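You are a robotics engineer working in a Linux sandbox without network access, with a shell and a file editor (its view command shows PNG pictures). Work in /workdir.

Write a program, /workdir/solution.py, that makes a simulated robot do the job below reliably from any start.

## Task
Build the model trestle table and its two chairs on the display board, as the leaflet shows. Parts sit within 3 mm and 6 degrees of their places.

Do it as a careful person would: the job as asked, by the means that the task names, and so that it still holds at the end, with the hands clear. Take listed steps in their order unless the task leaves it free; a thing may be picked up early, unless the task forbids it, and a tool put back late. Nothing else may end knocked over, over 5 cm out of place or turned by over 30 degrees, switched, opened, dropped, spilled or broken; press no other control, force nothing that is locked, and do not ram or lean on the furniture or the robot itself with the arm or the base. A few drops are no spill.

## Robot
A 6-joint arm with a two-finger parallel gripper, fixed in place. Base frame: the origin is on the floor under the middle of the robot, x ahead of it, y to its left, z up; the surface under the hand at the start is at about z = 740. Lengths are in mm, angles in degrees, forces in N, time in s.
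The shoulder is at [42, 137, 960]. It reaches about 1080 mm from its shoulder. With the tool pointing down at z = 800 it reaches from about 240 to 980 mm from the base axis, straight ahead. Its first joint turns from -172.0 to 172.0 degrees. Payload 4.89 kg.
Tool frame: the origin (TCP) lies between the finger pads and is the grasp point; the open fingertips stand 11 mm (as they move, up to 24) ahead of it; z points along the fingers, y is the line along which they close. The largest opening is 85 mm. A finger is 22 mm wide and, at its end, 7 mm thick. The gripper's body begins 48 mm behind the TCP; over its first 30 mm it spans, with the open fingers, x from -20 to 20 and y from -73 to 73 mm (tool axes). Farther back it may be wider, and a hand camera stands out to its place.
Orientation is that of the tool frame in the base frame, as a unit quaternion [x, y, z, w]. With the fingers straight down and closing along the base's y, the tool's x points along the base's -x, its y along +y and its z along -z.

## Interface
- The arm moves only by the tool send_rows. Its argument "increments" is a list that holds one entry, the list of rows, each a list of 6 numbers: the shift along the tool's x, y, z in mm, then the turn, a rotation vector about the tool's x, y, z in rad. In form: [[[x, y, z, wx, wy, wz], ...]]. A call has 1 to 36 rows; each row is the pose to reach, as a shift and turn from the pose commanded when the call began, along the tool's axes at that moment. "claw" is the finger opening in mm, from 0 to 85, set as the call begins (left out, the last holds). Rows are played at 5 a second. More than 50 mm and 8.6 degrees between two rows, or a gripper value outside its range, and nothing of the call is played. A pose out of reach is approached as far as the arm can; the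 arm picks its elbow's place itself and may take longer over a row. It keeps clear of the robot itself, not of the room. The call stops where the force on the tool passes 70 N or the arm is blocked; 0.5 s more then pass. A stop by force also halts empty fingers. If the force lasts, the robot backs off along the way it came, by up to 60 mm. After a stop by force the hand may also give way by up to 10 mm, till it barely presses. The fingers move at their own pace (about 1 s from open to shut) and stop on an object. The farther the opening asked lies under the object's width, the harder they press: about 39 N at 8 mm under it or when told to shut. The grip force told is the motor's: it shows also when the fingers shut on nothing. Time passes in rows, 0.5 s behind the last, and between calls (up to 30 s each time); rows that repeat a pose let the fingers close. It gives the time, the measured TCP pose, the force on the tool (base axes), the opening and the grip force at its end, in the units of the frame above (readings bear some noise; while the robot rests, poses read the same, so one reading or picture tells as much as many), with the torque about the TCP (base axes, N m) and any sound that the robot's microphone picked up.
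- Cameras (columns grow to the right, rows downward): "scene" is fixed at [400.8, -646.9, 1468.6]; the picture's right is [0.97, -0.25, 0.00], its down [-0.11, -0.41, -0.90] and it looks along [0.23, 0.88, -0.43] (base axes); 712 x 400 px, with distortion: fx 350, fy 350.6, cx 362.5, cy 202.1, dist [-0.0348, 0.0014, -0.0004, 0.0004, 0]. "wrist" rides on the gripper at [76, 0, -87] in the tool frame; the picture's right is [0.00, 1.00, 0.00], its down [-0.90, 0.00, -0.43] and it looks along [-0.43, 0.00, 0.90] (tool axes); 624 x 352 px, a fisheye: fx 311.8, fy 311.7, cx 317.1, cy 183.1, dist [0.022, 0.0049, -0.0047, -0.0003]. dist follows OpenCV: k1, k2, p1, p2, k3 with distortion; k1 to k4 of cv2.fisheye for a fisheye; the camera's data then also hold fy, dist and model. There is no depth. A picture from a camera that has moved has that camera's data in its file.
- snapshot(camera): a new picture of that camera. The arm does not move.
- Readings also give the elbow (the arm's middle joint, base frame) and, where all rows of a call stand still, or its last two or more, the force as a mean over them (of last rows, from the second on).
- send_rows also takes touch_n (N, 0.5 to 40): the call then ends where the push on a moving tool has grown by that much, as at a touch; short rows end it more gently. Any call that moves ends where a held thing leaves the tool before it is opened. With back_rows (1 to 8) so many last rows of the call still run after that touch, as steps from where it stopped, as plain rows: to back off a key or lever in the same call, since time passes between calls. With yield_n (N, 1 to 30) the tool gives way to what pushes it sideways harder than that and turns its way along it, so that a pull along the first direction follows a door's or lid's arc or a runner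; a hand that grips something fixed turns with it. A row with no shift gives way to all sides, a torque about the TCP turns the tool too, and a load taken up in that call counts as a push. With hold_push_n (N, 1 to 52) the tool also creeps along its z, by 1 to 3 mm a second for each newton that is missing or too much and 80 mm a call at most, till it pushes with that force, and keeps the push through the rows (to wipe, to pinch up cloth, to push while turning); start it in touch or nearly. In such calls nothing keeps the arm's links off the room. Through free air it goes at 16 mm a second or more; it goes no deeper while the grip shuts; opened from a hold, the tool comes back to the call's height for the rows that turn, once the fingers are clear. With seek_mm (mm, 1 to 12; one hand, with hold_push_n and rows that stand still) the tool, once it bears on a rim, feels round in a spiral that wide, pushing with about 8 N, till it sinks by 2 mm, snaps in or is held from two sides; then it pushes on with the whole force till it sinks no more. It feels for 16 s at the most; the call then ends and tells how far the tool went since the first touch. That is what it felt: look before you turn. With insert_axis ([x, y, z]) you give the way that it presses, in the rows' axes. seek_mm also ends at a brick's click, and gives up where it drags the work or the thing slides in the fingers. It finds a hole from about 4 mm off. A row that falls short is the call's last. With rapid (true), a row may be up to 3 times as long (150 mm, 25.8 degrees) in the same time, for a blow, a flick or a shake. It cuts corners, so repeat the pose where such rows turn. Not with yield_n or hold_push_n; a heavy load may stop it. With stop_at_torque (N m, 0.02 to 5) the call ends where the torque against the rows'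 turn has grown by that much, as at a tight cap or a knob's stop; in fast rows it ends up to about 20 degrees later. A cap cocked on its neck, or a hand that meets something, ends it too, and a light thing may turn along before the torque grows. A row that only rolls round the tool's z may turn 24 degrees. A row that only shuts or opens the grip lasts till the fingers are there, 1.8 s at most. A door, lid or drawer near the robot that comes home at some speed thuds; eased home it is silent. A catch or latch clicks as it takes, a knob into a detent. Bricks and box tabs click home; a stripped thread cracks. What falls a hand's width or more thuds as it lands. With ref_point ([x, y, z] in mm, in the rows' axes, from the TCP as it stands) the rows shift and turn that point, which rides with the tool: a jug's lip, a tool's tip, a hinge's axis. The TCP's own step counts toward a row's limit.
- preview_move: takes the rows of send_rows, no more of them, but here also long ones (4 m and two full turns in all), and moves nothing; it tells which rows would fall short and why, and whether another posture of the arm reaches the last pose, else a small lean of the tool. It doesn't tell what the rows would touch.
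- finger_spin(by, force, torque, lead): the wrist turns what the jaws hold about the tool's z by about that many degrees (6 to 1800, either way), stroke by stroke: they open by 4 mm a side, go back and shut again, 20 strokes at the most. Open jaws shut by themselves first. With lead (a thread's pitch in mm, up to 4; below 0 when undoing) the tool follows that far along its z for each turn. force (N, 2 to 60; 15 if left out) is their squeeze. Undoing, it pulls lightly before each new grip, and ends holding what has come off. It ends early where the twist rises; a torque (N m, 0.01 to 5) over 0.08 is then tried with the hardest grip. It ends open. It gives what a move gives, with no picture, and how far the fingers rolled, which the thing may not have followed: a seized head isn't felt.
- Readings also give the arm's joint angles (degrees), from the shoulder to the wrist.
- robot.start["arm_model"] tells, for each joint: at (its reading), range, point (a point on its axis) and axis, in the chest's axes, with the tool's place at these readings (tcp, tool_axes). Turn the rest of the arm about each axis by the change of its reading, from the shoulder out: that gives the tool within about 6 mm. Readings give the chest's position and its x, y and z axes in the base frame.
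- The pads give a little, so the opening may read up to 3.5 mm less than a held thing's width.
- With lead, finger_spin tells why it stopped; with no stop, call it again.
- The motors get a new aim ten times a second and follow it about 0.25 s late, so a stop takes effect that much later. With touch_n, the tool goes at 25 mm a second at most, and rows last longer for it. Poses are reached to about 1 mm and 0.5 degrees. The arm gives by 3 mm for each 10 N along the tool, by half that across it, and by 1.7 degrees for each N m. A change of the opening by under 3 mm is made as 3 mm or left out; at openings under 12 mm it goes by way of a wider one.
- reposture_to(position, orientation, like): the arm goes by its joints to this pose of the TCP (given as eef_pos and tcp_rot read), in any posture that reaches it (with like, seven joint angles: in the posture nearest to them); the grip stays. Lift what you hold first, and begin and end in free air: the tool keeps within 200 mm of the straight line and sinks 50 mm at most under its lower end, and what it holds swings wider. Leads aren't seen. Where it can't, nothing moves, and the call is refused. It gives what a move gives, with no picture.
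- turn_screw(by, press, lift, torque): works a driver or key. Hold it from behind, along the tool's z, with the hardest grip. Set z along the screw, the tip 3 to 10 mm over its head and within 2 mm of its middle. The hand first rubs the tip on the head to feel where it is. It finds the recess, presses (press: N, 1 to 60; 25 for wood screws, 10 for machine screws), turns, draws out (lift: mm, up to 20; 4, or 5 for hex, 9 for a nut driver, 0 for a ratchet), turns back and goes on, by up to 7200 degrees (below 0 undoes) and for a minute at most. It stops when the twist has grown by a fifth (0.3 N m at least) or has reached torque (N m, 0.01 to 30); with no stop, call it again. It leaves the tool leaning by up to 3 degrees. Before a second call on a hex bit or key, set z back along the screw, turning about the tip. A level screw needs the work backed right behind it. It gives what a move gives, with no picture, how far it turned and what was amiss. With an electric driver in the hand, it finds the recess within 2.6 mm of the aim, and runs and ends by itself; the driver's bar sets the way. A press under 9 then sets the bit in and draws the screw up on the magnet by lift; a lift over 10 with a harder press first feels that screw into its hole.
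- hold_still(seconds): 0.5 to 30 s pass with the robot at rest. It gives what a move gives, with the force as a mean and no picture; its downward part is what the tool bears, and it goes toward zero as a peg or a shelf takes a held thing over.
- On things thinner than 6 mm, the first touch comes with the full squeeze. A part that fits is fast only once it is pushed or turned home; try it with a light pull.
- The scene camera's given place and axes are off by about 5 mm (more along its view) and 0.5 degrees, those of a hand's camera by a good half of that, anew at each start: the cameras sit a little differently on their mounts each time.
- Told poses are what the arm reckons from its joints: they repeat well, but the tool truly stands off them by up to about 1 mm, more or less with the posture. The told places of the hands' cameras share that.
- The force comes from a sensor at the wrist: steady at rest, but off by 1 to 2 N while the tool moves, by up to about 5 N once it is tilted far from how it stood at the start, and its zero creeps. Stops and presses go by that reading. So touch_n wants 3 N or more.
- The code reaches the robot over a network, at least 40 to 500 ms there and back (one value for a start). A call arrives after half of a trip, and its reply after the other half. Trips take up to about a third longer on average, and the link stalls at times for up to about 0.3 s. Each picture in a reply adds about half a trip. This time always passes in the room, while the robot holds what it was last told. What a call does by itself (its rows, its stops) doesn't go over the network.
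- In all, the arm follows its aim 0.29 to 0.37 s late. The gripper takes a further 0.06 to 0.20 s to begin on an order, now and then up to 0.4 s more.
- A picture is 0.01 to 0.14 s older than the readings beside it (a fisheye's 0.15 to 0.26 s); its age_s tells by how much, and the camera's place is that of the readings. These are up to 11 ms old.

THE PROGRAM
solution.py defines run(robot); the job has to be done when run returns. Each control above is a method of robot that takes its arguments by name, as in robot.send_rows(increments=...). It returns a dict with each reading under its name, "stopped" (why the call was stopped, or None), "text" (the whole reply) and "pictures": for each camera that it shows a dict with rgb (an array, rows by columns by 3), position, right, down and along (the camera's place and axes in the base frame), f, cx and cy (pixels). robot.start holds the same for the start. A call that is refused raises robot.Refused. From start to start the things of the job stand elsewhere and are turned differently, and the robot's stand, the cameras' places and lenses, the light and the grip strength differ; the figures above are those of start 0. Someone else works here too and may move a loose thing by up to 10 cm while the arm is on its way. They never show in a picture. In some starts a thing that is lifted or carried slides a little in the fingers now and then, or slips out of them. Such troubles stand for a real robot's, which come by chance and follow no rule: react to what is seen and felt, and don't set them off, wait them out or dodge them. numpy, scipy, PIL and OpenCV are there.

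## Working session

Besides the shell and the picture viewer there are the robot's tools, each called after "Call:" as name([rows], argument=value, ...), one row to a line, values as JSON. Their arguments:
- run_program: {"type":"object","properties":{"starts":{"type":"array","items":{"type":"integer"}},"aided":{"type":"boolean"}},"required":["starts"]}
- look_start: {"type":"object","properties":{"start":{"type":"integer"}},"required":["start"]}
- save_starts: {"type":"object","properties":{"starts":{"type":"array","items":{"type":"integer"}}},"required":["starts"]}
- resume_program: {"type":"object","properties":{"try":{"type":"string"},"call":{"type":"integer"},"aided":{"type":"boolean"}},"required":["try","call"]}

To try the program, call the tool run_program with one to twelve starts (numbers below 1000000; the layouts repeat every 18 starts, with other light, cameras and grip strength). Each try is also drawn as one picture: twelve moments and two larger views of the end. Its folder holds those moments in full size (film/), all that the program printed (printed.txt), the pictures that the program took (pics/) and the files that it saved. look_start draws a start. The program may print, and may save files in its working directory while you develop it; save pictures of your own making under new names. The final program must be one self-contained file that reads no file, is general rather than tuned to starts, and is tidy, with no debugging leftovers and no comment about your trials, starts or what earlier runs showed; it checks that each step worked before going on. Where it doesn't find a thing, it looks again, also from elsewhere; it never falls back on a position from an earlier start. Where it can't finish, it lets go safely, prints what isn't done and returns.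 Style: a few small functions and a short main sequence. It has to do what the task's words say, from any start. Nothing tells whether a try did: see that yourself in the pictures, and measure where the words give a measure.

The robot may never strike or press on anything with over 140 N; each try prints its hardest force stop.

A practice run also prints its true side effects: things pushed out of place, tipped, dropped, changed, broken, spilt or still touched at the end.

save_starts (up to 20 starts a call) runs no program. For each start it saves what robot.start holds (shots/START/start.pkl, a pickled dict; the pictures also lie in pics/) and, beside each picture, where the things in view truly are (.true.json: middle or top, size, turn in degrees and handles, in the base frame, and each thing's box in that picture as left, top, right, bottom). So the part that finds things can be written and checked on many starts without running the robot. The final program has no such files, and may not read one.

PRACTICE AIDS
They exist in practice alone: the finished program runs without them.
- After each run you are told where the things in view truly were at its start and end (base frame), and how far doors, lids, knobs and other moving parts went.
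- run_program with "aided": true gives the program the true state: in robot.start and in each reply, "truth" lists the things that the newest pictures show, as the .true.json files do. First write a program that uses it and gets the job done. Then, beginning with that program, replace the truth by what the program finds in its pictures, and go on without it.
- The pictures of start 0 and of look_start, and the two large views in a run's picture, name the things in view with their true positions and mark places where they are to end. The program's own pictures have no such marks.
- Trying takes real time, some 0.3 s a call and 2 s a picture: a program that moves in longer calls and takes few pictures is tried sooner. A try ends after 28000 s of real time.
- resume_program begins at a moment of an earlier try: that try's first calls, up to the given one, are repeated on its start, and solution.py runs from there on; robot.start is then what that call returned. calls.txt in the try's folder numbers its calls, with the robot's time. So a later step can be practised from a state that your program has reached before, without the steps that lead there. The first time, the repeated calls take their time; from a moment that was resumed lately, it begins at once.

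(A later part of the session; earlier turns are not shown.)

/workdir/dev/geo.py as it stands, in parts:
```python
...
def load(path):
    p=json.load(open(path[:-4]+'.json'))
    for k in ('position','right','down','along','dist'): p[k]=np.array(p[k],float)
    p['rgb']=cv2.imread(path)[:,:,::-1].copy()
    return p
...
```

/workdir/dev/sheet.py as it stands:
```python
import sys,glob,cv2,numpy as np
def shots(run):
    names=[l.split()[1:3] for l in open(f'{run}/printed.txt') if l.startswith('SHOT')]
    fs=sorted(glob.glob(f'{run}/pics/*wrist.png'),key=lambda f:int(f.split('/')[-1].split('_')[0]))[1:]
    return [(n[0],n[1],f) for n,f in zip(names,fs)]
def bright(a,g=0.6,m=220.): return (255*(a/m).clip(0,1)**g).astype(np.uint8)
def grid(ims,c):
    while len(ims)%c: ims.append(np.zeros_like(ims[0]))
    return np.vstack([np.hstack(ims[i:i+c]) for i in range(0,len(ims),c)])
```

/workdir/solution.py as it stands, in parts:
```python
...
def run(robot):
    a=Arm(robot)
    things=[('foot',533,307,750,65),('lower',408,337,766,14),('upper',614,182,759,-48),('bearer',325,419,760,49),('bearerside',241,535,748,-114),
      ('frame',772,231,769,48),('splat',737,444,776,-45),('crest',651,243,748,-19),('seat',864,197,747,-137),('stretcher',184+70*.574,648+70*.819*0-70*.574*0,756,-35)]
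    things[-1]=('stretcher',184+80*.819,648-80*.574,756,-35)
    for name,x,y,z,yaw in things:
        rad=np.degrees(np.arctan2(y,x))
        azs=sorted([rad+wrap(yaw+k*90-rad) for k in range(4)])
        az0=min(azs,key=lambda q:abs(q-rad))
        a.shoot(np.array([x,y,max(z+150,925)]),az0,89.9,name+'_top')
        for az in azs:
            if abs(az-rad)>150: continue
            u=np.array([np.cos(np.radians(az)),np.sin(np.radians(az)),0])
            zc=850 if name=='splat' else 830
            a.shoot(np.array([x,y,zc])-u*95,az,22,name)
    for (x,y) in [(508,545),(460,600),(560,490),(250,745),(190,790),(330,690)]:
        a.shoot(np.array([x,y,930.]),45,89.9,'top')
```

View /workdir/tmp/a.png

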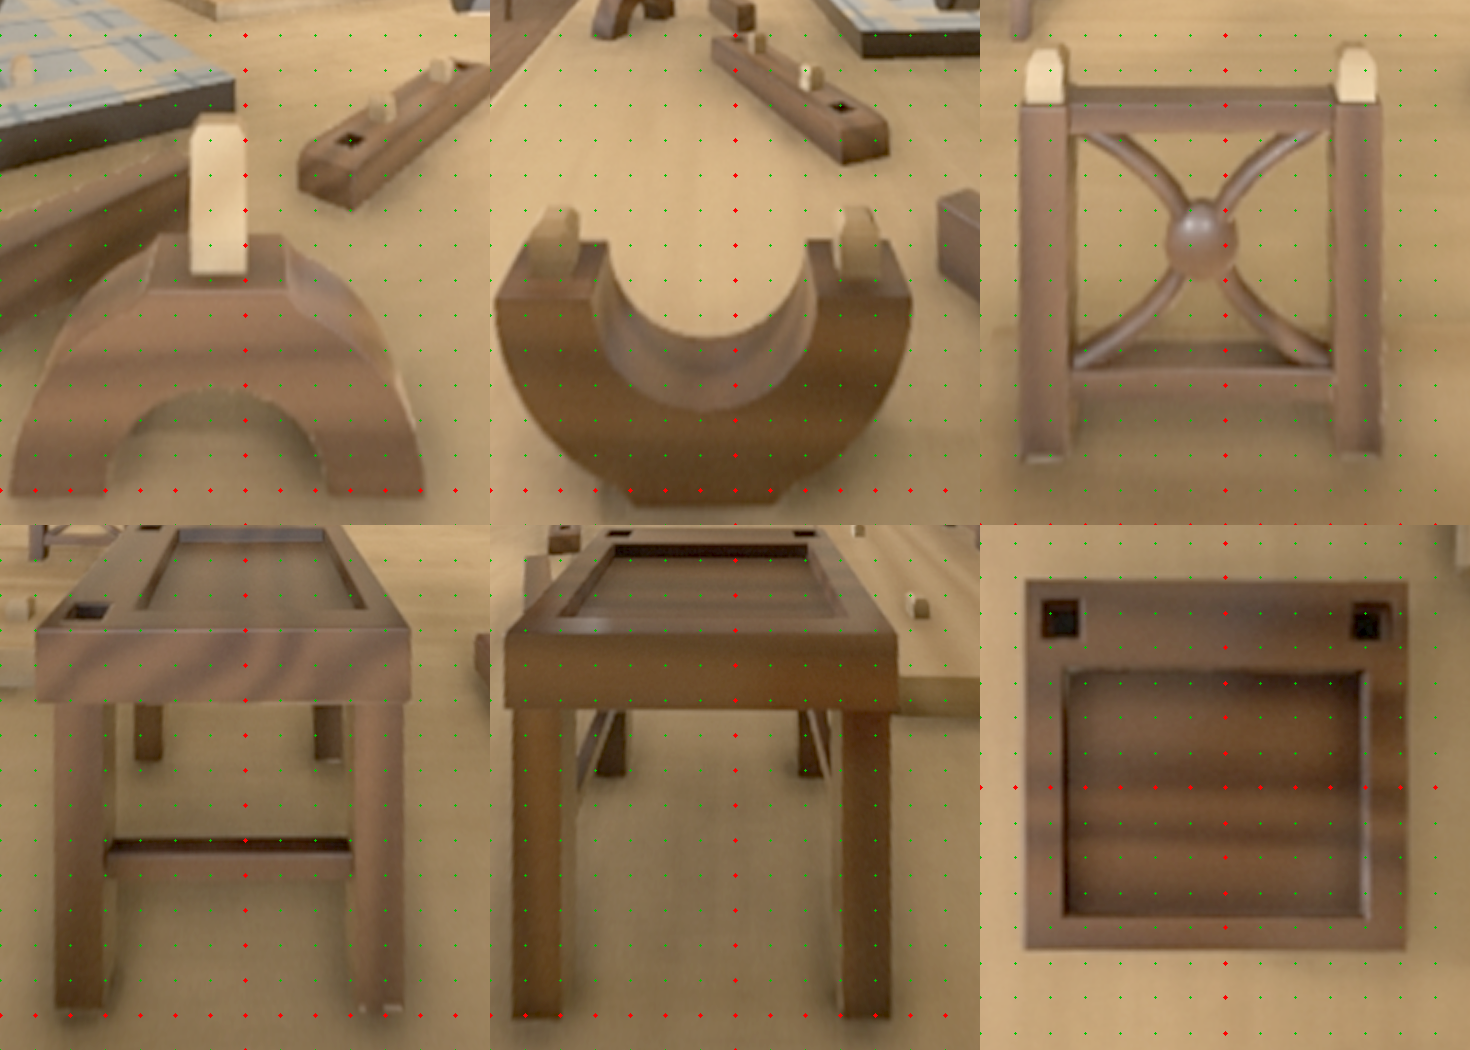

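```bash
cd /workdir; mkdir -p src; cat > src/10_geometry.py <<'EOF'
import cv2
import numpy as np
from scipy.ndimage import gaussian_filter1d, map_coordinates
from scipy.spatial.transform import Rotation

X, Y, Z = np.eye(3)


# ---------------------------------------------------------------- poses (4 x 4, mm)

def shift(x=0.0, y=0.0, z=0.0):
    pose = np.eye(4)
    pose[:3, 3] = x, y, z
    return pose


def turn(axis, degrees):
    return twist(np.r_[0, 0, 0, np.radians(degrees) * np.asarray(axis)])


def twist(vector):
    """The pose for a shift and a rotation vector."""
    pose = shift(*vector[:3])
    pose[:3, :3] = cv2.Rodrigues(np.array(vector[3:], float))[0]
    return pose


def untwist(pose):
    return np.r_[pose[:3, 3], Rotation.from_matrix(pose[:3, :3]).as_rotvec()]


def inv(pose):
    return np.linalg.inv(pose)


def apply(pose, points):
    return np.asarray(points, float) @ pose[:3, :3].T + pose[:3, 3]


def unit(vectors):
    return vectors / (np.linalg.norm(vectors, axis=-1, keepdims=True) + 1e-12)


def gap(a, b):
    """Distance (mm) and angle (degrees) between two poses."""
    step = untwist(inv(a) @ b)
    return np.linalg.norm(step[:3]), np.degrees(np.linalg.norm(step[3:]))


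def heading(vector):
    return np.degrees(np.arctan2(vector[1], vector[0]))


def wrap(degrees):
    return (degrees + 180) % 360 - 180
EOF
cat > src/20_shapes.py <<'EOF'


# ---------------------------------------------------------------- shapes

BENCH, WOOD, PALE, HOLE, CLOTH, LINE, SOCKET, RIM, HAND = range(9)
BRIGHTNESS = np.array([1.0, 0.45, 1.0, 0.12, 1.0, 0.65, 0.1, 0.25, np.nan])


def ring(x, y, z, wide, deep, sides=4):
    """The corners of a level rectangle, or of a regular polygon."""
    angles = (np.arange(sides) + 0.5) * 2 * np.pi / sides
    reach = 0.5 / (np.cos(np.pi / 4) if sides == 4 else 1)
    return np.c_[x + wide * reach * np.cos(angles), y + deep * reach * np.sin(angles), np.full(sides, z)]


def block(x, y, z, wide, deep, high, tone=WOOD, sides=4, bevel=0.0):
    """A list of convex solids, each as two rings of corners and a tone; the top may be bevelled."""
    neck = ring(x, y, z + high - 1.5 * bevel, wide, deep, sides)
    solids = [(ring(x, y, z, wide, deep, sides), neck, tone)]
    if bevel:
        solids.append((neck, ring(x, y, z + high, wide - 2 * bevel, deep - 2 * bevel, sides), tone))
    return solids


def patch(x, y, z, wide, deep, tone=HOLE, sides=4):
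    """A hole's mouth or a printed line on a level face."""
    return block(x, y, z - 0.02, wide, deep, 0.04, tone, sides)


def slab(outline, thick):
    """A convex outline in x and z, drawn out along y."""
    x, z = np.transpose(outline)
    return [(np.c_[x, 0 * x - thick / 2, z], np.c_[x, 0 * x + thick / 2, z], WOOD)]


def arch(z, inner, outer, thick, way):
    """Half a ring about height z; it bulges upward (way 1) or downward (way -1)."""
    rays = [np.array([np.cos(a), way * np.sin(a)]) for a in np.linspace(0, np.pi, 11)]
    return [solid for a, b in zip(rays, rays[1:])
            for solid in slab(np.array([a * inner, a * outer, b * outer, b * inner]) + [0, z], thick)]


class Shape:
    """A union of convex solids, with points spread along their edges."""

    def __init__(self, solids, pitch=2.0):
        self.tones = np.array([tone for _, _, tone in solids])
        self.corners = np.vstack([np.vstack(solid[:2]) for solid in solids])
        self.low, self.high = self.corners.min(0), self.corners.max(0)
        self.middle = (self.low + self.high) / 2
        self.rings = [np.vstack(solid[:2]) for solid in solids]
        self.planes = np.tile([0.0, 0, 0, 1], (len(solids), 2 + max(len(s[0]) for s in solids), 1))
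        marks = []
        for planes, (a, b, _) in zip(self.planes, solids):
            a2, b2, centre = np.roll(a, -1, 0), np.roll(b, -1, 0), (a + b).mean(0) / 2
            normals = unit(np.vstack([np.cross(a2 - a, b - a), np.cross(a[1] - a[0], a[2] - a[0]),
                                      np.cross(b[1] - b[0], b[2] - b[0])]))
            anchors = np.vstack([a, a[0], b[0]])
            normals *= np.sign(np.sum(normals * (anchors - centre), 1))[:, None]
            planes[:len(normals)] = np.c_[normals, np.sum(normals * anchors, 1)]
            for i in range(len(a)):
                for p, q, other in ((a[i], a2[i], -2), (b[i], b2[i], -1), (a[i], b[i], (i - 1) % len(a))):
                    length = np.linalg.norm(q - p)
                    if length > 1 and (other != -2 or np.linalg.norm(a - b, axis=1).max() > 0.1):
                        count = max(1, int(length / max(pitch, length / 40)))
                        marks += [(p + (q - p) * (k + 1) / (count + 1), (q - p) / length, normals[i], normals[other])
                                  for k in range(count)]
        self.points, self.tangents, self.left, self.right = np.transpose(marks, (1, 0, 2))
        self.hubs = np.array([r.mean(0) for r in self.rings])
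        self.radii = np.array([np.linalg.norm(r - hub, axis=1).max() for r, hub in zip(self.rings, self.hubs)])

    def cast(self, eye, rays):
        """Range, tone and face normal of what each ray from the eye meets first."""
        depth, tone, normal = np.full(len(rays), np.inf), np.full(len(rays), BENCH), np.zeros((len(rays), 3))
        hubs = self.hubs - eye
        ray, solid = np.nonzero(np.sum(hubs ** 2, 1) - np.maximum(rays @ hubs.T, 0) ** 2 < self.radii ** 2)
        planes = self.planes[solid]
        slope = np.einsum('npk,nk->np', planes[..., :3], rays[ray]) + 1e-12
        meet = (self.planes[..., 3] - self.planes[..., :3] @ eye)[solid] / slope
        enters = np.where(slope < 0, meet, -np.inf)
        enter, leave = enters.max(1), np.where(slope > 0, meet, np.inf).min(1)
        hits = np.nonzero((enter < leave) & (leave > 0))[0]
        hits = hits[np.argsort(-enter[hits])]
        depth[ray[hits]], tone[ray[hits]] = enter[hits], self.tones[solid[hits]]
        normal[ray[hits]] = planes[hits, enters[hits].argmax(1), :3]
        return depth, tone, normal


def cast(bodies, eye, rays):
    """Like Shape.cast, for a list of (shape, pose)."""
    depth, tone, normal = np.full(len(rays), np.inf), np.full(len(rays), BENCH), np.zeros((len(rays), 3))
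    for shape, pose in bodies:
        hub = apply(pose, shape.middle) - eye
        near = np.nonzero(hub @ hub - np.maximum(rays @ hub, 0) ** 2 < np.sum((shape.high - shape.middle) ** 2))[0]
        if len(near):
            d, t, n = shape.cast(apply(inv(pose), eye), rays[near] @ pose[:3, :3])
            first = d < depth[near]
            depth[near[first]], tone[near[first]], normal[near[first]] = d[first], t[first], n[first] @ pose[:3, :3].T
    return depth, tone, normal
EOF
cat > dev/pmodels.py <<'EOF'
# parametric models for measuring
PM=(-1,1)
D=dict(
 board=dict(W=290,D=220,H=12,hx1=34.5,hx2=81.5,hy1=52.7,hy2=96.5,hs=7.2,px=78,py1=11.3,py2=-73.3,ps=6.2,ph=9,lx=13,lpx=58,ly=11.7,lpy=57.4,lw=3.2),
 foot=dict(L=112,W=18,H=12,hx=42,hs=7,tx=23,ts=6,th=8,b=2),
 lower=dict(ri=15.5,ro=29.5,T=14,H=29.5,fl=10,tw=8,td=6,th=22),
 upper=dict(ri=16,ro=30,T=14,H=30,fl=10,tx=23,ts=6,th=8),
 bearer=dict(L=128,W=16,H=8,hx=23,hs=7,dx=46,dd=5.5,dh=9),
 frame=dict(W=56,D=54,H=57,S=11,lx=23.5,ly1=-22,ly2=21,ls=7,rw=44,rd=36,ry=-4,rh=4,mx=22.5,my=21.5,ms=6.5,bz=21,bh=3,bw=3),
 splat=dict(sx=22.5,sw=7,sd=7,z0=8,z1=58,ts=5.5,th=7,r1=54,r0=17,r0h=4,rd=5),
 crest=dict(L=59,W=11,H=17),
 seat=dict(L=43,W=35,H=14,b=1.),
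 stretcher=dict(L=200,W=18,H=9,hx=78,hw=7,hd=9),
 plank=dict(L=256,W=45,H=8,hx=78,hd=6),
)
def build(name,**o):
    d=type('d',(),{**D[name],**o})
    if name=='board':
        s=block(0,0,0,d.W,d.D,d.H,RIM)+patch(0,0,d.H,d.W,d.D,CLOTH)
        for k in range(-2,3): s+=patch(d.lx+k*d.lpx,0,d.H+.03,d.lw,d.D-2,LINE)
        for k in range(-2,2): s+=patch(0,d.ly+k*d.lpy,d.H+.03,d.W-2,d.lw,LINE)
        for i in PM:
            for x in (d.hx1,d.hx2):
                for y in (d.hy1,d.hy2): s+=patch(i*x,y,d.H+.06,d.hs,d.hs,SOCKET)
            for y in (d.py1,d.py2): s+=block(i*d.px,y,d.H,d.ps,d.ps,d.ph,PALE,bevel=1)
        return s
    if name=='foot':
        s=slab([(-d.L/2,0),(d.L/2,0),(d.L/2,d.H-d.b),(d.L/2-d.b,d.H),(-d.L/2+d.b,d.H),(-d.L/2,d.H-d.b)],d.W)
        for i in PM: s+=patch(i*d.hx,0,d.H,d.hs,d.hs)+block(i*d.tx,0,d.H,d.ts,d.ts,d.th,PALE,bevel=1)
        return s
    if name=='lower':
        return arch(0,d.ri,d.ro,d.T,1)+block(0,0,20,2*d.fl,d.T,d.H-20)+block(0,0,d.H,d.tw,d.td,d.th,PALE,bevel=1)
    if name=='upper':
        s=arch(d.H,d.ri,d.ro,d.T,-1)+block(0,0,0,2*d.fl,d.T,8)
        for i in PM: s+=block(i*d.tx,0,d.H,d.ts,d.ts,d.th,PALE,bevel=1)
        return s
    if name=='bearer':
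        s=block(0,0,0,d.L,d.W,d.H)
        for i in PM: s+=patch(i*d.hx,0,d.H,d.hs,d.hs)
        for i in (-1,0,1): s+=block(i*d.dx,0,d.H,d.dd,d.dd,d.dh,PALE,8,bevel=1.2)
        return s
    if name=='frame':
        z=d.H-d.rh; y0,y1=d.ry-d.rd/2,d.ry+d.rd/2
        s=block(0,0,d.H-d.S,d.W,d.D,d.S-d.rh)+block(0,(y0-d.D/2)/2,z,d.W,y0+d.D/2,d.rh)+block(0,(y1+d.D/2)/2,z,d.W,d.D/2-y1,d.rh)
        for i in PM:
            s+=block(i*(d.W+d.rw)/4,d.ry,z,(d.W-d.rw)/2,d.rd+.2,d.rh)+patch(i*d.mx,d.my,d.H,d.ms,d.ms)
            s+=block(i*d.lx,(d.ly1+d.ly2)/2,d.bz,d.bw,d.ly2-d.ly1,d.bh)
            for y in (d.ly1,d.ly2): s+=block(i*d.lx,y,0,d.ls,d.ls,d.H-d.S)
        return s
    if name=='splat':
        s=block(0,0,d.r1,2*d.sx,d.rd,d.z1-d.r1)+block(0,0,d.r0,2*d.sx,d.rd,d.r0h)
        for i in PM: s+=block(i*d.sx,0,d.z0,d.sw,d.sd,d.z1-d.z0)+block(i*d.sx,0,d.z1,d.ts,d.ts,d.th,PALE,bevel=1)
        return s
    if name=='crest': return block(0,0,0,d.L,d.W,d.H)
    if name=='seat': return block(0,0,0,d.L,d.W,d.H,bevel=d.b)
    if name=='stretcher': return block(0,0,0,d.L,d.W,d.H)+[q for i in PM for q in patch(i*d.hx,0,d.H,d.hw,d.hd)]
    if name=='plank': return block(0,0,0,d.L,d.W,d.H)+[q for i in PM for q in patch(i*d.hx,0,d.H,d.hd,d.hd,sides=8)]
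EOF
cat > src/40_vision.py <<'EOF'


# ---------------------------------------------------------------- pictures and edge fitting

MOUNT = shift(76, 0, -87) @ turn(Y, -25.48) @ turn(Z, 90)   # the wrist camera in the tool frame


def tip_reach(opening):
    """How far the fingertips stand ahead of the TCP."""
    return 24.5 - 57 + np.sqrt(57 ** 2 - (opening / 2 - 5) ** 2)


def hand_shape(opening):
    """The fingers and their links, a little oversize, in the tool frame."""
    tip, solids = tip_reach(opening), []
    for side in (-1, 1):
        y = side * opening / 2
        solids += block(0, y + side * 4, tip - 40, 24, 10, 41, HAND)
        solids += [(ring(0, y + side * 17, tip - 46, 32, 38), ring(0, y + side * 7, tip - 12, 24, 14), HAND)]
        solids += [(ring(0, side * 40, -70, 42, 70), ring(0, y + side * 18, tip - 40, 42, 40), HAND)]
    return Shape(solids, pitch=100)


class View:
    """A picture from the wrist camera."""

    def __init__(self, picture, opening, correction):
        self.rgb = picture['rgb'].astype(np.float32)
        self.grey = self.rgb @ np.float32([0.45, 0.45, 0.1])
        self.focal = np.array([picture['f'], picture['fy']])
        self.centre = np.array([picture['cx'], picture['cy']])
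        self.dist = np.array(picture['dist'])
        self.told = shift(*picture['position'])
        axes = np.stack([picture['right'], picture['down'], picture['along']], 1)
        self.told[:3, :3] = Rotation.from_matrix(axes).as_matrix()
        self.pose = self.told @ correction
        self.hand = hand_shape(opening)
        self.mount = MOUNT

    @property
    def eye(self):
        return self.pose[:3, 3]

    def lens(self, local):
        """The pixels of points in the camera's frame."""
        radius = np.hypot(local[..., 0], local[..., 1]) + 1e-9
        angle = np.minimum(np.arctan2(radius, local[..., 2]), 1.5)
        bent = angle * (1 + angle ** 2 * np.polyval(self.dist[::-1], angle ** 2))
        return self.centre + self.focal * local[..., :2] * (bent / radius)[..., None]

    def pixels(self, points):
        return self.lens(apply(inv(self.pose), points))

    def inside(self, pixels, margin=4):
        return np.all((pixels > margin) & (pixels < np.array(self.grey.shape[::-1]) - 1 - margin), -1)

    def hidden(self, points):
        """Whether the fingers stand in front of these points."""
        rays = points - self.eye
        depth = cast([(self.hand, self.pose @ inv(self.mount))], self.eye, unit(rays))[0]
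        return depth < np.linalg.norm(rays, axis=1) + 3


class Edges:
    """Where a shape's edges should show in a view, and how strong an edge the picture has near each."""
    STEP = 0.5

    def __init__(self, view, shape, pose, others, reach):
        points, tangents = apply(pose, shape.points), shape.tangents @ pose[:3, :3].T
        sight = shape.points - apply(inv(pose), view.eye)
        left, right = np.sum(sight * shape.left, 1) < 0, np.sum(sight * shape.right, 1) < 0
        sharp = np.sum(shape.left * shape.right, 1) < 0.75
        keep = np.nonzero(((left != right) | (left & sharp)) & view.inside(view.pixels(points)))[0]
        keep = keep[~view.hidden(points[keep])]
        sight = points[keep] - view.eye
        distance = np.linalg.norm(sight, axis=1)
        across = unit(np.cross(tangents[keep], sight))
        wide = distance / view.focal[0] * 2.0
        offsets = np.stack([-wide, 0 * wide - 0.1, 0 * wide + 0.1, wide])[..., None]
        hits = cast([(shape, pose)] + others, view.eye, unit(sight + offsets * across).reshape(-1, 3))
        depth, tone, normal = (a.reshape(4, len(keep), *a.shape[1:]) for a in hits)
        depth = np.minimum(depth, 1e4)
        step = np.log(BRIGHTNESS[tone[2]] / BRIGHTNESS[tone[1]])
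        crease = (tone[1] == WOOD) & (tone[2] == WOOD) & (
            (np.sum(normal[1] * normal[2], 1) < 0.5) | (abs(depth[1] - depth[2]) > 4))
        crease &= (np.sum(normal[0] * normal[1], 1) > 0.9) & (np.sum(normal[2] * normal[3], 1) > 0.9)
        good = ((abs(step) > 0.3) | crease) & (depth[1:3].max(0) > distance - 0.6)
        good &= (tone[0] == tone[1]) & (tone[2] == tone[3])
        self.index = keep[good]
        self.view, self.points, self.tones = view, shape.points[self.index], tone[1:3, good].T
        self.sign = np.where(crease, 0, np.sign(step))[good]
        self.trust = np.where(crease[good] | (self.tones == HOLE).any(1), 0.3, 1.0)
        self.origin = view.pixels(points[self.index])
        self.along = unit(view.pixels(points[self.index] + 0.1 * tangents[self.index]) - self.origin)
        self.normal = self.along[:, ::-1] * [1, -1]
        self.normal *= np.sign(np.sum(self.normal * (
            view.pixels(points[self.index] + 0.1 * across[good]) - self.origin), 1))[:, None]
        self.search(reach)

    def search(self, reach):
        """Find the few strongest edges of the right sense on each point's normal."""
        steps = np.arange(-reach - 2, reach + 2.01, self.STEP)
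        grid = (self.origin[:, None, None] + steps[:, None, None] * self.normal[:, None, None]
                + np.array([-1, 0, 1])[:, None] * self.along[:, None, None])
        profile = map_coordinates(self.view.grey, [grid[..., 1], grid[..., 0]], order=1, mode='nearest').mean(2)
        slope = gaussian_filter1d(profile, 1.4, order=1, mode='nearest') / self.STEP
        slope = np.where(self.sign[:, None] == 0, abs(slope), slope * self.sign[:, None])
        before, at, after = slope[:, 1:-3], slope[:, 2:-2], slope[:, 3:-1]
        peaks = np.where((at > before) & (at >= after) & (at > 0), at, 0)
        fine = steps[2:-2] + self.STEP * 0.5 * (after - before) / np.maximum(2 * at - before - after, 1e-6)
        level = gaussian_filter1d(profile, 3.0, mode='nearest')[:, 2:-2] + 15
        best = np.argsort(-peaks, 1)[:, :4]
        self.offsets = np.take_along_axis(np.where(peaks > 0, fine, 0), best, 1)
        contrast = np.take_along_axis(peaks / level, best, 1)
        self.strength = contrast ** 2 / (contrast ** 2 + 0.06 ** 2)

    def moved(self, local):
        """How far the points have moved along their normals, with the shape at this pose to the camera."""
        return np.sum((self.view.lens(apply(local, self.points)) - self.origin) * self.normal, 1)

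    def match(self, local, spread):
        """The miss (px) and weight of each point against its likeliest edge."""
        miss = self.offsets - self.moved(local)[:, None]
        weight = self.strength / (1 + (miss / spread) ** 2) ** 2
        best = weight.argmax(1)[:, None]
        return np.take_along_axis(miss, best, 1)[:, 0], np.take_along_axis(weight, best, 1)[:, 0] * self.trust


def solve(edges, locals_of, start, slack, spreads):
    """Robust least squares: the parameters, loosely held at zero, that put the edges on the pictures."""
    values = np.array(start, float)
    for spread in spreads:
        now = locals_of(values)
        miss, weight = np.hstack([e.match(local, spread) for e, local in zip(edges, now)])
        base = np.hstack([e.moved(local) for e, local in zip(edges, now)])
        slopes = np.stack([np.hstack([e.moved(local) for e, local in zip(edges, locals_of(values + step))]) - base
                           for step in np.eye(len(values)) * 1e-4], 1) / 1e-4
        weight = weight / (1 + spread ** 2)
        stiffness = slopes.T @ (slopes * weight[:, None]) + np.diag(slack ** -2.0)
        values += np.linalg.solve(stiffness, slopes.T @ (weight * miss) - values / slack ** 2)
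    return values
EOF
cat > dev/lib.py <<'EOF'
import sys,os,json,glob,time,pickle
sys.path.insert(0,'/workdir/dev')
from geo import load
from sheet import shots,bright,grid
for f in ['src/10_geometry.py','src/20_shapes.py','src/40_vision.py','dev/pmodels.py']:
    exec(compile(open('/workdir/'+f).read(),f,'exec'))
np.set_printoptions(precision=2,suppress=True,linewidth=160)
def draw(view,items,box=None,s=3,flip=True):
    """items: list of (shape,pose,others)"""
    a=bright(view.rgb[:,:,::-1]); es=[]
    for shape,pose,others in items:
        es.append((Edges(view,shape,pose,others,3),pose))
    if box is None:
        P=np.vstack([view.pixels(apply(p,sh.corners)) for sh,p,_ in items]); c=(P.min(0)+P.max(0))/2
        box=(c[0],c[1],200,150)
    elif len(box)==2:
        P=np.vstack([view.pixels(apply(p,sh.corners)) for sh,p,_ in items]); c=(P.min(0)+P.max(0))/2
        box=(c[0],c[1],*box)
    u,v,w,h=box; k=-s if flip else s
    M=np.array([[k,0,s*w/2-k*u],[0,k,s*h/2-k*v]],float)
    a=cv2.warpAffine(a,M,(int(w*s),int(h*s)),flags=cv2.INTER_CUBIC)
    for e,pose in es:
        m,wt=e.match(inv(view.pose)@pose,1.)
        for q,ww,t in zip(e.origin@M[:,:2].T+M[:,2],wt,e.trust):
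            cv2.circle(a,(int(q[0]*16),int(q[1]*16)),16,(0,255,0) if ww/t>0.3 else (0,0,255),-1,cv2.LINE_AA,4)
    return a
EOF
cat > dev/measure.py <<'EOF'
from lib import *
S=shots('runs/005_start5'); V={f[-13:-10]:View(load(f),85,np.eye(4)) for n,az,f in S}
names={f[-13:-10]:n for n,az,f in S}
def P(x,y,z,yaw): return shift(x,y,z)@turn(Z,yaw)
objs=dict(board=('board',P(503.6,550.8,740,-45),['268','273','279','252','257','246']),
 foot=('foot',P(533,307,740,155),None),lower=('lower',P(408,337,740,104),None),upper=('upper',P(614,182,740,42),None),
 bearer=('bearer',P(325,419,752,139),None),frame=('frame',P(772,231,740,48),None),splat=('splat',P(737,444,744,-45),None),
 crest=('crest',P(651,243,740,-19),None),seat=('seat',P(864,197,740,-137),None),
 stretcher=('stretcher',P(184,648,752,-35),['246','252','257','262','284']),plank=('plank',P(230,713,752,-35),['246','252','257','262','284','289','295']))
objs={k:[v[0],v[1],v[2] or [i for i,n in names.items() if n.split('_')[0]==k]] for k,v in objs.items()}
def calib(keys,C,reach,spreads):
    E=[];own=[]
    for j,k in enumerate(keys):
        n,T,vs=objs[k]; sh=Shape(build(n))
        for i in vs:
            V[i].pose=V[i].told@C; E.append(Edges(V[i],sh,T,[],reach)); own.append(j)
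    def loc(x): 
        c=inv(C@twist(x[:6])); Ts=[objs[k][1]@twist(x[6+6*j:12+6*j]) for j,k in enumerate(keys)]
        return [c@inv(e.view.told)@Ts[j] for e,j in zip(E,own)]
    x=solve(E,loc,np.zeros(6+6*len(keys)),np.array([5,5,5,.01,.01,.01]+[2,2,.3,.002,.002,.03]*len(keys)),spreads)
    for j,k in enumerate(keys): objs[k][1]=objs[k][1]@twist(x[6+6*j:12+6*j])
    return C@twist(x[:6])
if __name__=='__main__':
    C=shift(-4,0,0)
    for s in (-4,4):
        C=shift(s,0,0); sc=0
        for k in ['foot','lower','frame','crest']:
            n,T,vs=objs[k]; sh=Shape(build(n))
            for i in vs:
                V[i].pose=V[i].told@C; e=Edges(V[i],sh,T,[],6); sc+=e.match(inv(V[i].pose)@T,2)[1].sum()
        print(s,sc)
EOF
cd /workdir; time python3 dev/measure.py
```

```text
-4 767.2851576123055
4 235.44861336421172
real	0m2.063s
user	0m1.563s
sys	0m0.353s
```

```bash
cd /workdir; cat > dev/m2.py <<'EOF'
from measure import *
C=shift(-4,0,0)
keys=['foot','lower','upper','bearer','frame','crest','seat','splat']
for reach,sp in ((10,[6,6,4,4,3]),(6,[3,2,2,1]),(3,[1,1,1])):
    C=calib(keys,C,reach,sp); print(untwist(C)*[1,1,1,57.3,57.3,57.3])
keys+=['board']
for reach,sp in ((10,[6,6,4,4,3]),(6,[3,2,2,1]),(3,[1,1,1])):
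    C=calib(keys,C,reach,sp); print(untwist(C)*[1,1,1,57.3,57.3,57.3])
for k in keys: print(k,objs[k][1][:3,3],heading(objs[k][1][:3,0]))
pickle.dump((C,objs),open('tmp/m2.pkl','wb'))
for v in V.values(): v.pose=v.told@C
ims=[]
for k,i in [('board','268'),('board','257'),('plank','284'),('stretcher','246'),('frame','154'),('splat','177')]:
    n,T,vs=objs[k]; ims.append(draw(V[i],[(Shape(build(n)),T,[])],(312,176,624,352),1.25))
cv2.imwrite('tmp/a.png',grid(ims,2))
EOF
time python3 dev/m2.py
```

```text
[-4.41  1.93 -1.3   0.16 -0.06  0.13]
[-4.32  1.5  -1.36  0.08 -0.11  0.13]
[-4.29  1.22 -1.38  0.02 -0.12  0.14]
[-4.34  1.02 -0.98 -0.02 -0.1   0.08]
[-4.26  0.78 -1.15 -0.12 -0.12  0.06]
[-4.23  0.72 -1.2  -0.14 -0.13  0.05]
foot [533.83 306.17 738.73] 154.6039623556329
lower [408.45 336.63 739.39] 103.42784483410439
upper [614.41 181.28 738.91] 41.86072675926474
bearer [325.13 418.36 752.46] 139.43788346746302
frame [772.82 230.06 739.3 ] 47.70326899513453
crest [651.42 242.29 738.5 ] -19.650059868811425
seat [864.76 195.67 736.85] -136.36553385544067
splat [737.11 442.92 743.07] -45.095170065516804
board [507.71 548.4  741.44] -45.0639667019353
real	0m5.811s
user	0m8.008s
sys	0m0.300s
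```

View /workdir/tmp/a.png

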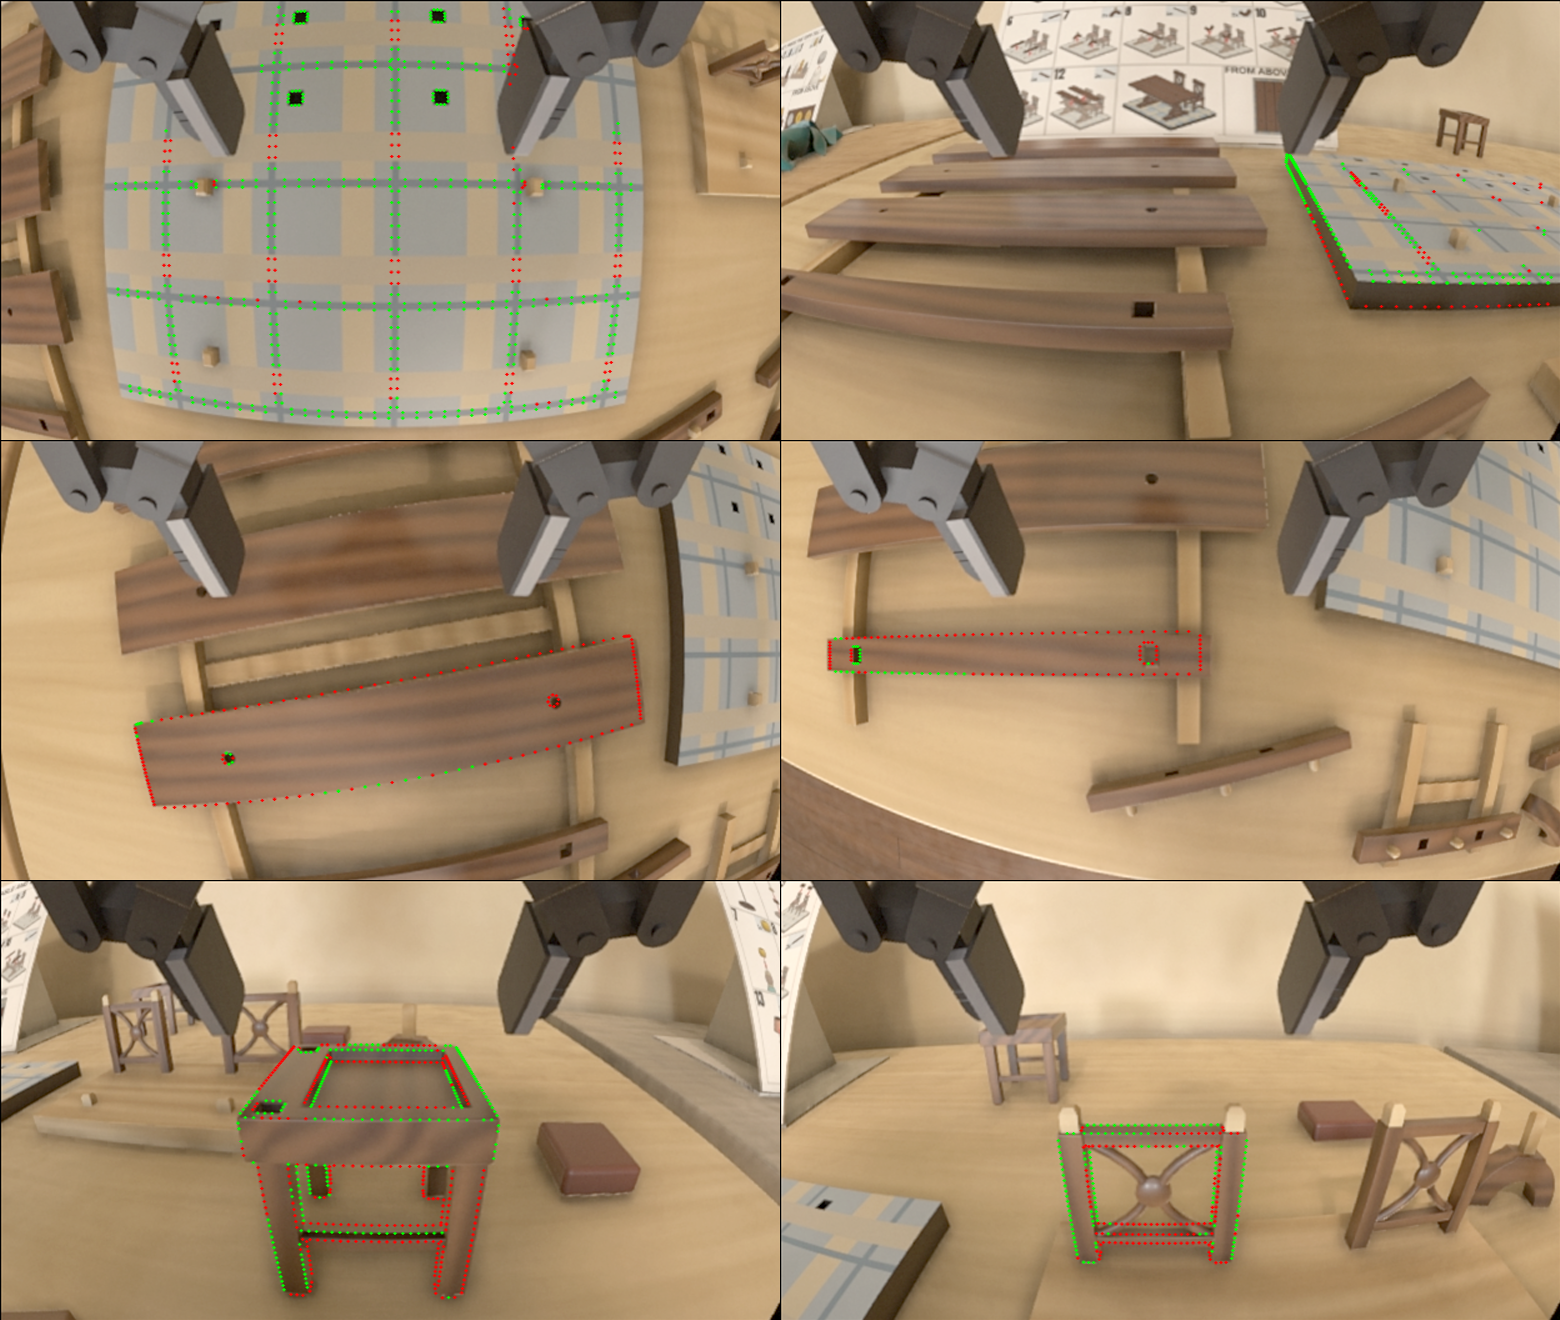

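```bash
cd /workdir; cat > dev/m3.py <<'EOF'
from measure import *
C,objs=pickle.load(open('tmp/m2.pkl','rb'))
for v in V.values(): v.pose=v.told@C
steps=np.arange(-6,6.1,1)
for k,i in [('frame','154'),('frame','136'),('crest','189'),('crest','206'),('foot','006'),('seat','235')]:
    n,T,vs=objs[k]; e=Edges(V[i],Shape(build(n)),T,[],3)
    sel=(e.tones.min(1)==BENCH)&(e.tones.max(1)==WOOD)
    nrm=e.normal*e.sign[:,None]
    for name,d in (('left',[1,0]),('top',[0,1])):
        s=sel&(nrm@d>0.8)
        if s.sum()<3: continue
        g=e.origin[s][:,None]+steps[:,None]*nrm[s][:,None]
        pr=np.stack([map_coordinates(V[i].rgb[...,c],[g[...,1],g[...,0]],order=1) for c in range(3)],-1).mean(0)
        print(k,i,name,s.sum())
        print('  G',pr[:,1].round(0)); print('  R/G',(100*np.log(pr[:,0]/pr[:,1])).round(0),' G/B',(100*np.log(pr[:,1]/pr[:,2])).round(0))
# noise and colours over starts
for s in range(18):
    p=load(f'shots/{s}/pics/000_wrist.png'); a=p['rgb'].astype(np.float32)
    d=a-cv2.GaussianBlur(a,(0,0),1.5); g=cv2.GaussianBlur(a,(0,0),2)
    m=(g[...,1]>80)&(g[...,0]>1.6*g[...,2])
    print(s,np.median(a[m],0),'noise',(1.48*np.median(abs(d[m]),0)).round(1),'chroma',(1.48*np.median(abs((d[...,0]-d[...,1])[m]))).round(1))
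EOF
time python3 dev/m3.py
```

```text
frame 154 left 59
  G [32. 32. 33. 35. 36. 37. 41. 48. 52. 54. 54. 55. 56.]
  R/G [47. 47. 45. 44. 43. 42. 38. 33. 31. 31. 31. 31. 31.]  G/B [66. 67. 66. 63. 64. 65. 62. 56. 54. 55. 56. 56. 56.]
frame 154 top 40
  G [35. 44. 48. 52. 54. 55. 56. 57. 59. 61. 63. 65. 68.]
  R/G [30. 27. 29. 30. 31. 33. 33. 34. 34. 34. 33. 33. 32.]  G/B [31. 33. 39. 44. 48. 50. 52. 52. 52. 52. 52. 51. 51.]
frame 136 left 27
  G [29. 31. 32. 32. 33. 40. 58. 72. 77. 78. 78. 78. 79.]
  R/G [43. 43. 43. 44. 45. 40. 32. 29. 29. 29. 29. 29. 29.]  G/B [44. 45. 47. 50. 55. 55. 47. 45. 48. 51. 51. 52. 51.]
frame 136 top 26
  G [27. 27. 27. 27. 30. 40. 53. 60. 61. 61. 62. 63. 63.]
  R/G [57. 57. 57. 57. 53. 43. 34. 31. 31. 32. 32. 31. 31.]  G/B [72. 71. 73. 79. 80. 67. 56. 55. 59. 60. 60. 60. 60.]
crest 189 left 29
  G [40. 40. 41. 40. 41. 44. 45. 42. 40. 42. 45. 47. 50.]
  R/G [52. 52. 52. 52. 50. 44. 39. 37. 34. 33. 32. 31. 31.]  G/B [59. 60. 60. 60. 60. 54. 52. 59. 62. 62. 60. 59. 59.]
crest 189 top 5
  G [30. 30. 30. 29. 29. 34. 53. 70. 73. 73. 74. 75. 76.]
  R/G [60. 59. 60. 60. 60. 52. 37. 29. 29. 29. 29. 29. 29.]  G/B [77. 77. 76. 78. 88. 78. 53. 44. 46. 49. 50. 50. 50.]
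crest 206 left 13
  G [36. 36. 36. 35. 35. 41. 56. 71. 77. 77. 78. 79. 80.]
  R/G [40. 41. 41. 42. 43. 40. 33. 29. 28. 29. 29. 29. 29.]  G/B [49. 50. 49. 51. 56. 56. 49. 46. 48. 50. 50. 50. 50.]
crest 206 top 29
  G [45. 46. 47. 47. 47. 50. 67. 81. 81. 79. 79. 80. 81.]
  R/G [38. 38. 39. 40. 41. 39. 32. 28. 29. 29. 29. 29. 29.]  G/B [49. 49. 49. 50. 54. 57. 49. 46. 50. 54. 55. 55. 55.]
foot 006 left 9
  G [ 63.  63.  62.  65.  76.  90.  98.  98.  99. 100. 101. 102. 104.]
  R/G [43. 44. 45. 44. 38. 33. 30. 30. 30. 30. 30. 30. 30.]  G/B [42. 42. 43. 44. 40. 37. 39. 42. 44. 45. 45. 45. 46.]
foot 006 top 42
  G [53. 53. 53. 53. 54. 56. 54. 45. 43. 46. 48. 52. 54.]
  R/G [47. 47. 48. 47. 45. 41. 38. 37. 35. 33. 32. 31. 32.]  G/B [47. 47. 48. 49. 49. 47. 49. 59. 62. 60. 58. 57. 57.]
seat 235 left 48
  G [34. 33. 33. 33. 35. 40. 49. 60. 61. 57. 56. 57. 58.]
  R/G [52. 53. 54. 53. 52. 47. 39. 32. 31. 32. 32. 31. 31.]  G/B [40. 41. 42. 44. 46. 46. 43. 41. 47. 55. 58. 58. 58.]
seat 235 top 16
  G [37. 36. 37. 37. 37. 36. 36. 44. 61. 73. 74. 75. 76.]
  R/G [50. 50. 50. 50. 50. 51. 51. 44. 35. 31. 31. 31. 31.]  G/B [42. 42. 42. 42. 42. 43. 48. 51. 48. 49. 55. 59. 59.]
0 [161. 123.  78.] noise [1.8 1.7 1.6] chroma 0.8
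1 [128. 108.  73.] noise [2.6 2.6 2.6] chroma 1.4
2 [148. 114.  72.] noise [1.5 1.5 1.3] chroma 0.6
3 [137. 103.  63.] noise [2.  2.  1.9] chroma 1.1
4 [164. 116.  77.] noise [2.9 2.7 2.6] chroma 1.3
5 [131.  97.  59.] noise [1.1 1.  1. ] chroma 0.6
6 [160. 120.  74.] noise [1.5 1.4 1.3] chroma 0.7
7 [145. 110.  69.] noise [1.5 1.4 1.3] chroma 0.6
8 [157. 116.  73.] noise [2.3 2.2 2.1] chroma 1.0
9 [133. 104.  65.] noise [2.5 2.5 2.4] chroma 1.3
10 [158. 125.  81.] noise [2.2 2.2 2.1] chroma 1.0
11 [138. 106.  68.] noise [1.7 1.7 1.6] chroma 0.8
12 [157. 121.  76.] noise [1.6 1.5 1.4] chroma 0.7
13 [181. 138.  88.] noise [1.6 1.6 1.5] chroma 0.7
14 [154. 112.  71.] noise [1.9 1.8 1.7] chroma 0.9
15 [159. 122.  82.] noise [2.  2.  1.9] chroma 1.0
16 [150. 110.  73.] noise [2.5 2.4 2.4] chroma 1.3
17 [157. 120.  77.] noise [3.1 3.  2.8] chroma 1.4
real	0m1.867s
user	0m1.750s
sys	0m0.165s
```

```bash
cd /workdir; python3 - <<'EOF'
import re
s=open('src/40_vision.py').read()
s=s.replace("""        self.grey = self.rgb @ np.float32([0.45, 0.45, 0.1])
""","""        self.grey = self.rgb @ np.float32([0.45, 0.45, 0.1])
        self.paleness = self.rgb @ np.float32([-2.0, 1 + 2.0 * 1.35, 0])
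""")
s=s.replace("""        profile = map_coordinates(self.view.grey, [grid[..., 1], grid[..., 0]], order=1, mode='nearest').mean(2)
""","""        grey, pale = (map_coordinates(image, [grid[..., 1], grid[..., 0]], order=1, mode='nearest').mean(2)
                      for image in (self.view.grey, self.view.paleness))
        outline = (self.tones == WOOD).any(1) & (self.trust == 1)
        profile = np.where(outline[:, None], 0.7 * pale, grey)
""")
s=s.replace("level = gaussian_filter1d(profile, 3.0","level = gaussian_filter1d(grey, 3.0")
open('src/40_vision.py','w').write(s)
s=open('src/20_shapes.py').read()
s=s.replace("int(length / max(pitch, length / 40))","int(length / max(pitch, length / 40) + 0.37)")
open('src/20_shapes.py','w').write(s)
EOF
cat > dev/m4.py <<'EOF'
from measure import *
import scipy.sparse as sp
C,objs=pickle.load(open('tmp/m2.pkl','rb'))
objs['board'][1][2,3]=740; D['board']['H']=13.5; D['stretcher']['L']=208
keys=list(objs); ids=sorted(V); N={i:np.eye(4) for i in ids}
for k in keys:
    if k!='splat': objs[k][1][2,3]=dict(bearer=752,stretcher=752,plank=752).get(k,740)
objs['splat'][1][2,3]=744
fixed=dict(frame=['H'],splat=['th'],foot=['th'],lower=['th'],upper=['th'],bearer=['dh'])
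for it,(reach,spread) in enumerate([(8,5),(8,4),(6,3),(5,2),(4,2),(3,1),(3,1),(3,1),(3,.7),(3,.7)]):
    col=6; vcol={i:6+6*j for j,i in enumerate(ids)}; col+=6*len(ids); slack=[5,5,5,.01,.01,.01]+[.3,.3,.3,.0005,.0005,.0005]*len(ids); cur=[0]*6+[x for i in ids for x in untwist(N[i])]
    J=[];r=[];w=[];info={}
    for k in keys:
        n,T,vs=objs[k]; sh=Shape(build(n)); ps=[p for p in D[n] if p not in fixed.get(n,[])]
        dP=[]
        for p in ps:
            s2=Shape(build(n,**{p:D[n][p]+1e-4})); dP.append((s2.points-sh.points)/1e-4 if s2.points.shape==sh.points.shape else 0*sh.points)
        info[k]=(col,ps); slack+=[2,2,.2,.001,.001,.03]+[1.]*len(ps); cur+=[0,0,T[2,3]-dict(bearer=752,stretcher=752,plank=752,splat=744).get(k,740),*(np.cross(Z,T[:3,2])@T[:3,:2]),0]+[0]*len(ps)
        for i in vs:
            v=V[i]; v.pose=v.told@C@N[i]; e=Edges(v,sh,T,[],reach); L=inv(v.pose)@T
            m,wt=e.match(L,spread); j=np.zeros((len(m),900))
            for a in range(6):
                d=twist(np.eye(6)[a]*1e-4)
                j[:,a]=j[:,vcol[i]+a]=e.moved(inv(d)@L)/1e-4; j[:,col+a]=e.moved(L@d)/1e-4
            P0=e.points
            for a in range(len(ps)):
                e.points=P0+dP[a][e.index]*1e-4; j[:,col+6+a]=e.moved(L)/1e-4
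            J.append(sp.csr_matrix(j));r.append(m);w.append(wt/(1+spread**2))
        col+=6+len(ps)
    J=sp.vstack(J)[:,:col];r=np.hstack(r);w=np.hstack(w); slack=np.array(slack); cur=np.array(cur)
    H=(J.T@sp.diags(w)@J).toarray()+np.diag(slack**-2.); x=np.linalg.solve(H,J.T@(w*r)-cur/slack**2); sd=np.sqrt(np.diag(np.linalg.inv(H)))
    C=C@twist(x[:6])
    for i in ids: N[i]=N[i]@twist(x[vcol[i]:vcol[i]+6])
    for k in keys:
        c,ps=info[k]; objs[k][1]=objs[k][1]@twist(x[c:c+6])
        for a,p in enumerate(ps): D[objs[k][0]][p]+=x[c+6+a]
    print(it,untwist(C)*[1,1,1,57.3,57.3,57.3],np.sqrt((w*r*r).sum()/w.sum()))
for k in keys:
    c,ps=info[k]; print(k,objs[k][1][:3,3],round(heading(objs[k][1][:3,0]),2),' '.join(f'{p}={D[k][p]:.2f}'+('?' if sd[c+6+a]>.3 else '') for a,p in enumerate(ps)))
A=np.array([untwist(N[i]) for i in ids]); print(A.std(0)*[1,1,1,57.3,57.3,57.3])
pickle.dump((C,objs,N,D),open('tmp/m4.pkl','wb'))
EOF
time OMP_NUM_THREADS=1 python3 dev/m4.py
```

```text
0 [-4.23  1.22 -1.03 -0.05 -0.14  0.07] 1.2921499167962425
1 [-4.22  1.24 -0.95 -0.06 -0.15  0.07] 0.7058893178672041
2 [-4.22  1.19 -0.97 -0.08 -0.15  0.07] 0.5612268571848938
3 [-4.22  1.11 -0.96 -0.11 -0.15  0.07] 0.44807121050740245
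4 [-4.22  1.09 -0.97 -0.13 -0.15  0.07] 0.42318287264698934
5 [-4.21  1.01 -0.91 -0.15 -0.15  0.07] 0.3058379451631
6 [-4.2   0.98 -0.86 -0.16 -0.15  0.08] 0.2932619213944983
7 [-4.2   0.96 -0.83 -0.16 -0.15  0.08] 0.28945837795944057
8 [-4.2   0.96 -0.81 -0.16 -0.16  0.08] 0.24244162480878584
9 [-4.2   0.96 -0.81 -0.16 -0.16  0.08] 0.24003926687266866
board [507.97 548.61 739.9 ] -45.11 W=290.35? D=220.64? H=13.63 hx1=34.50 hx2=81.49 hy1=52.41? hy2=95.93? hs=7.23 px=78.04 py1=11.22? py2=-73.30? ps=6.27? ph=9.01? lx=13.06 lpx=57.98 ly=11.50? lpy=57.20 lw=3.46
foot [533.94 306.18 739.76] 154.51 L=111.57? W=17.32 H=11.94 hx=41.03 hs=6.66? tx=22.98 ts=6.18 b=3.40
lower [408.53 336.61 739.89] 103.54 ri=16.55 ro=29.72 T=13.65 H=29.77 fl=9.91? tw=8.23 td=6.25
upper [614.42 181.38 739.95] 41.94 ri=16.19 ro=29.86 T=13.73 H=29.61 fl=10.95 tx=23.05 ts=6.08
bearer [325.27 418.46 751.94] 139.4 L=127.75? W=15.91 H=8.60 hx=22.99 hs=6.53 dx=46.26 dd=5.40
frame [772.96 229.9  739.67] 47.68 W=55.39 D=53.37 S=10.80 lx=23.49 ly1=-22.45 ly2=21.16 ls=6.99 rw=44.44 rd=36.25 ry=-3.95 rh=3.53 mx=22.48 my=21.13 ms=5.79 bz=21.90? bh=0.07? bw=2.77?
splat [737.37 442.87 744.  ] -45.19 sx=22.52 sw=6.73 sd=6.65 z0=7.97? z1=57.47 ts=5.18 r1=52.94? r0=19.18? r0h=2.10? rd=4.53
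crest [651.38 242.14 739.96] -19.65 L=58.36 W=10.28 H=16.31
seat [864.67 195.79 740.23] -136.67 L=41.08 W=33.41 H=11.68 b=-0.05
stretcher [184.59 647.34 751.94] -35.59 L=207.07? W=17.78 H=8.43 hx=77.99? hw=6.19? hd=8.39?
plank [230.99 712.38 751.95] -35.58 L=259.30? W=43.64 H=8.38 hx=77.91 hd=5.74?
[0.11 0.18 0.11 0.   0.   0.  ]
real	0m14.192s
user	0m13.701s
sys	0m0.264s
```

```bash
cd /workdir; cat > dev/m5.py <<'EOF'
from measure import *
C,objs,N,DD=pickle.load(open('tmp/m4.pkl','rb'))
for i,v in V.items(): v.pose=v.told@C@N[i]
def ortho(v,T,o,ex,ey,w,h,s,g=5):
    xs=np.arange(-w/2,w/2,1/s); ys=np.arange(h/2,-h/2,-1/s)
    P=apply(T,np.array(o,float)+xs[None,:,None]*np.array(ex)+ys[:,None,None]*np.array(ey))
    uv=v.pixels(P).astype(np.float32); a=bright(cv2.remap(v.rgb[:,:,::-1].copy(),uv[...,0],uv[...,1],cv2.INTER_CUBIC))
    for x in range(-50,51,g):
        for y in range(-50,51,g):
            cv2.circle(a,(int(round((x+w/2)*s)),int(round((h/2-y)*s))),2 if x==0 or y==0 else 1,(0,0,255) if x==0 or y==0 else (0,200,0),-1)
    return a
T=objs['board'][1]
ims=[ortho(V[i],T,(x,y,13.7),X,Y,25,25,12) for i,x,y in [('268',-78,10),('273',-78,10),('279',78,10),('273',-78,-72),('279',78,-72)]]
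ims+=[ortho(V['257'],T,(-78,-75,19),X,Z,25,25,12),ortho(V['252'],T,(-81,-72,19),-Y,Z,25,25,12),ortho(V['252'],T,(-81,10,19),-Y,Z,25,25,12)]
T=objs['bearer'][1]
ims+=[ortho(V['099'],T,(x,0,10),-X,Z,25,25,12) for x in (46,-46)]
T=objs['seat'][1]
ims+=[ortho(V['235'],T,(20,0,7),Y,Z,50,50,6),ortho(V['230'],T,(0,-16,7),X,Z,50,50,6)]
T=objs['splat'][1]
ims+=[ortho(V['177'],T,(0,-3,35),X,Z,75,75,4),ortho(V['171'],T,(-26,0,55),-Y,Z,25,25,12)]
T=objs['frame'][1]
ims+=[ortho(V['154'],T,(-27,0,25),-Y,Z,60,60,5)]
cv2.imwrite('tmp/a.png',grid(ims,5))
EOF
python3 dev/m5.py
```

```text
(no output)
```

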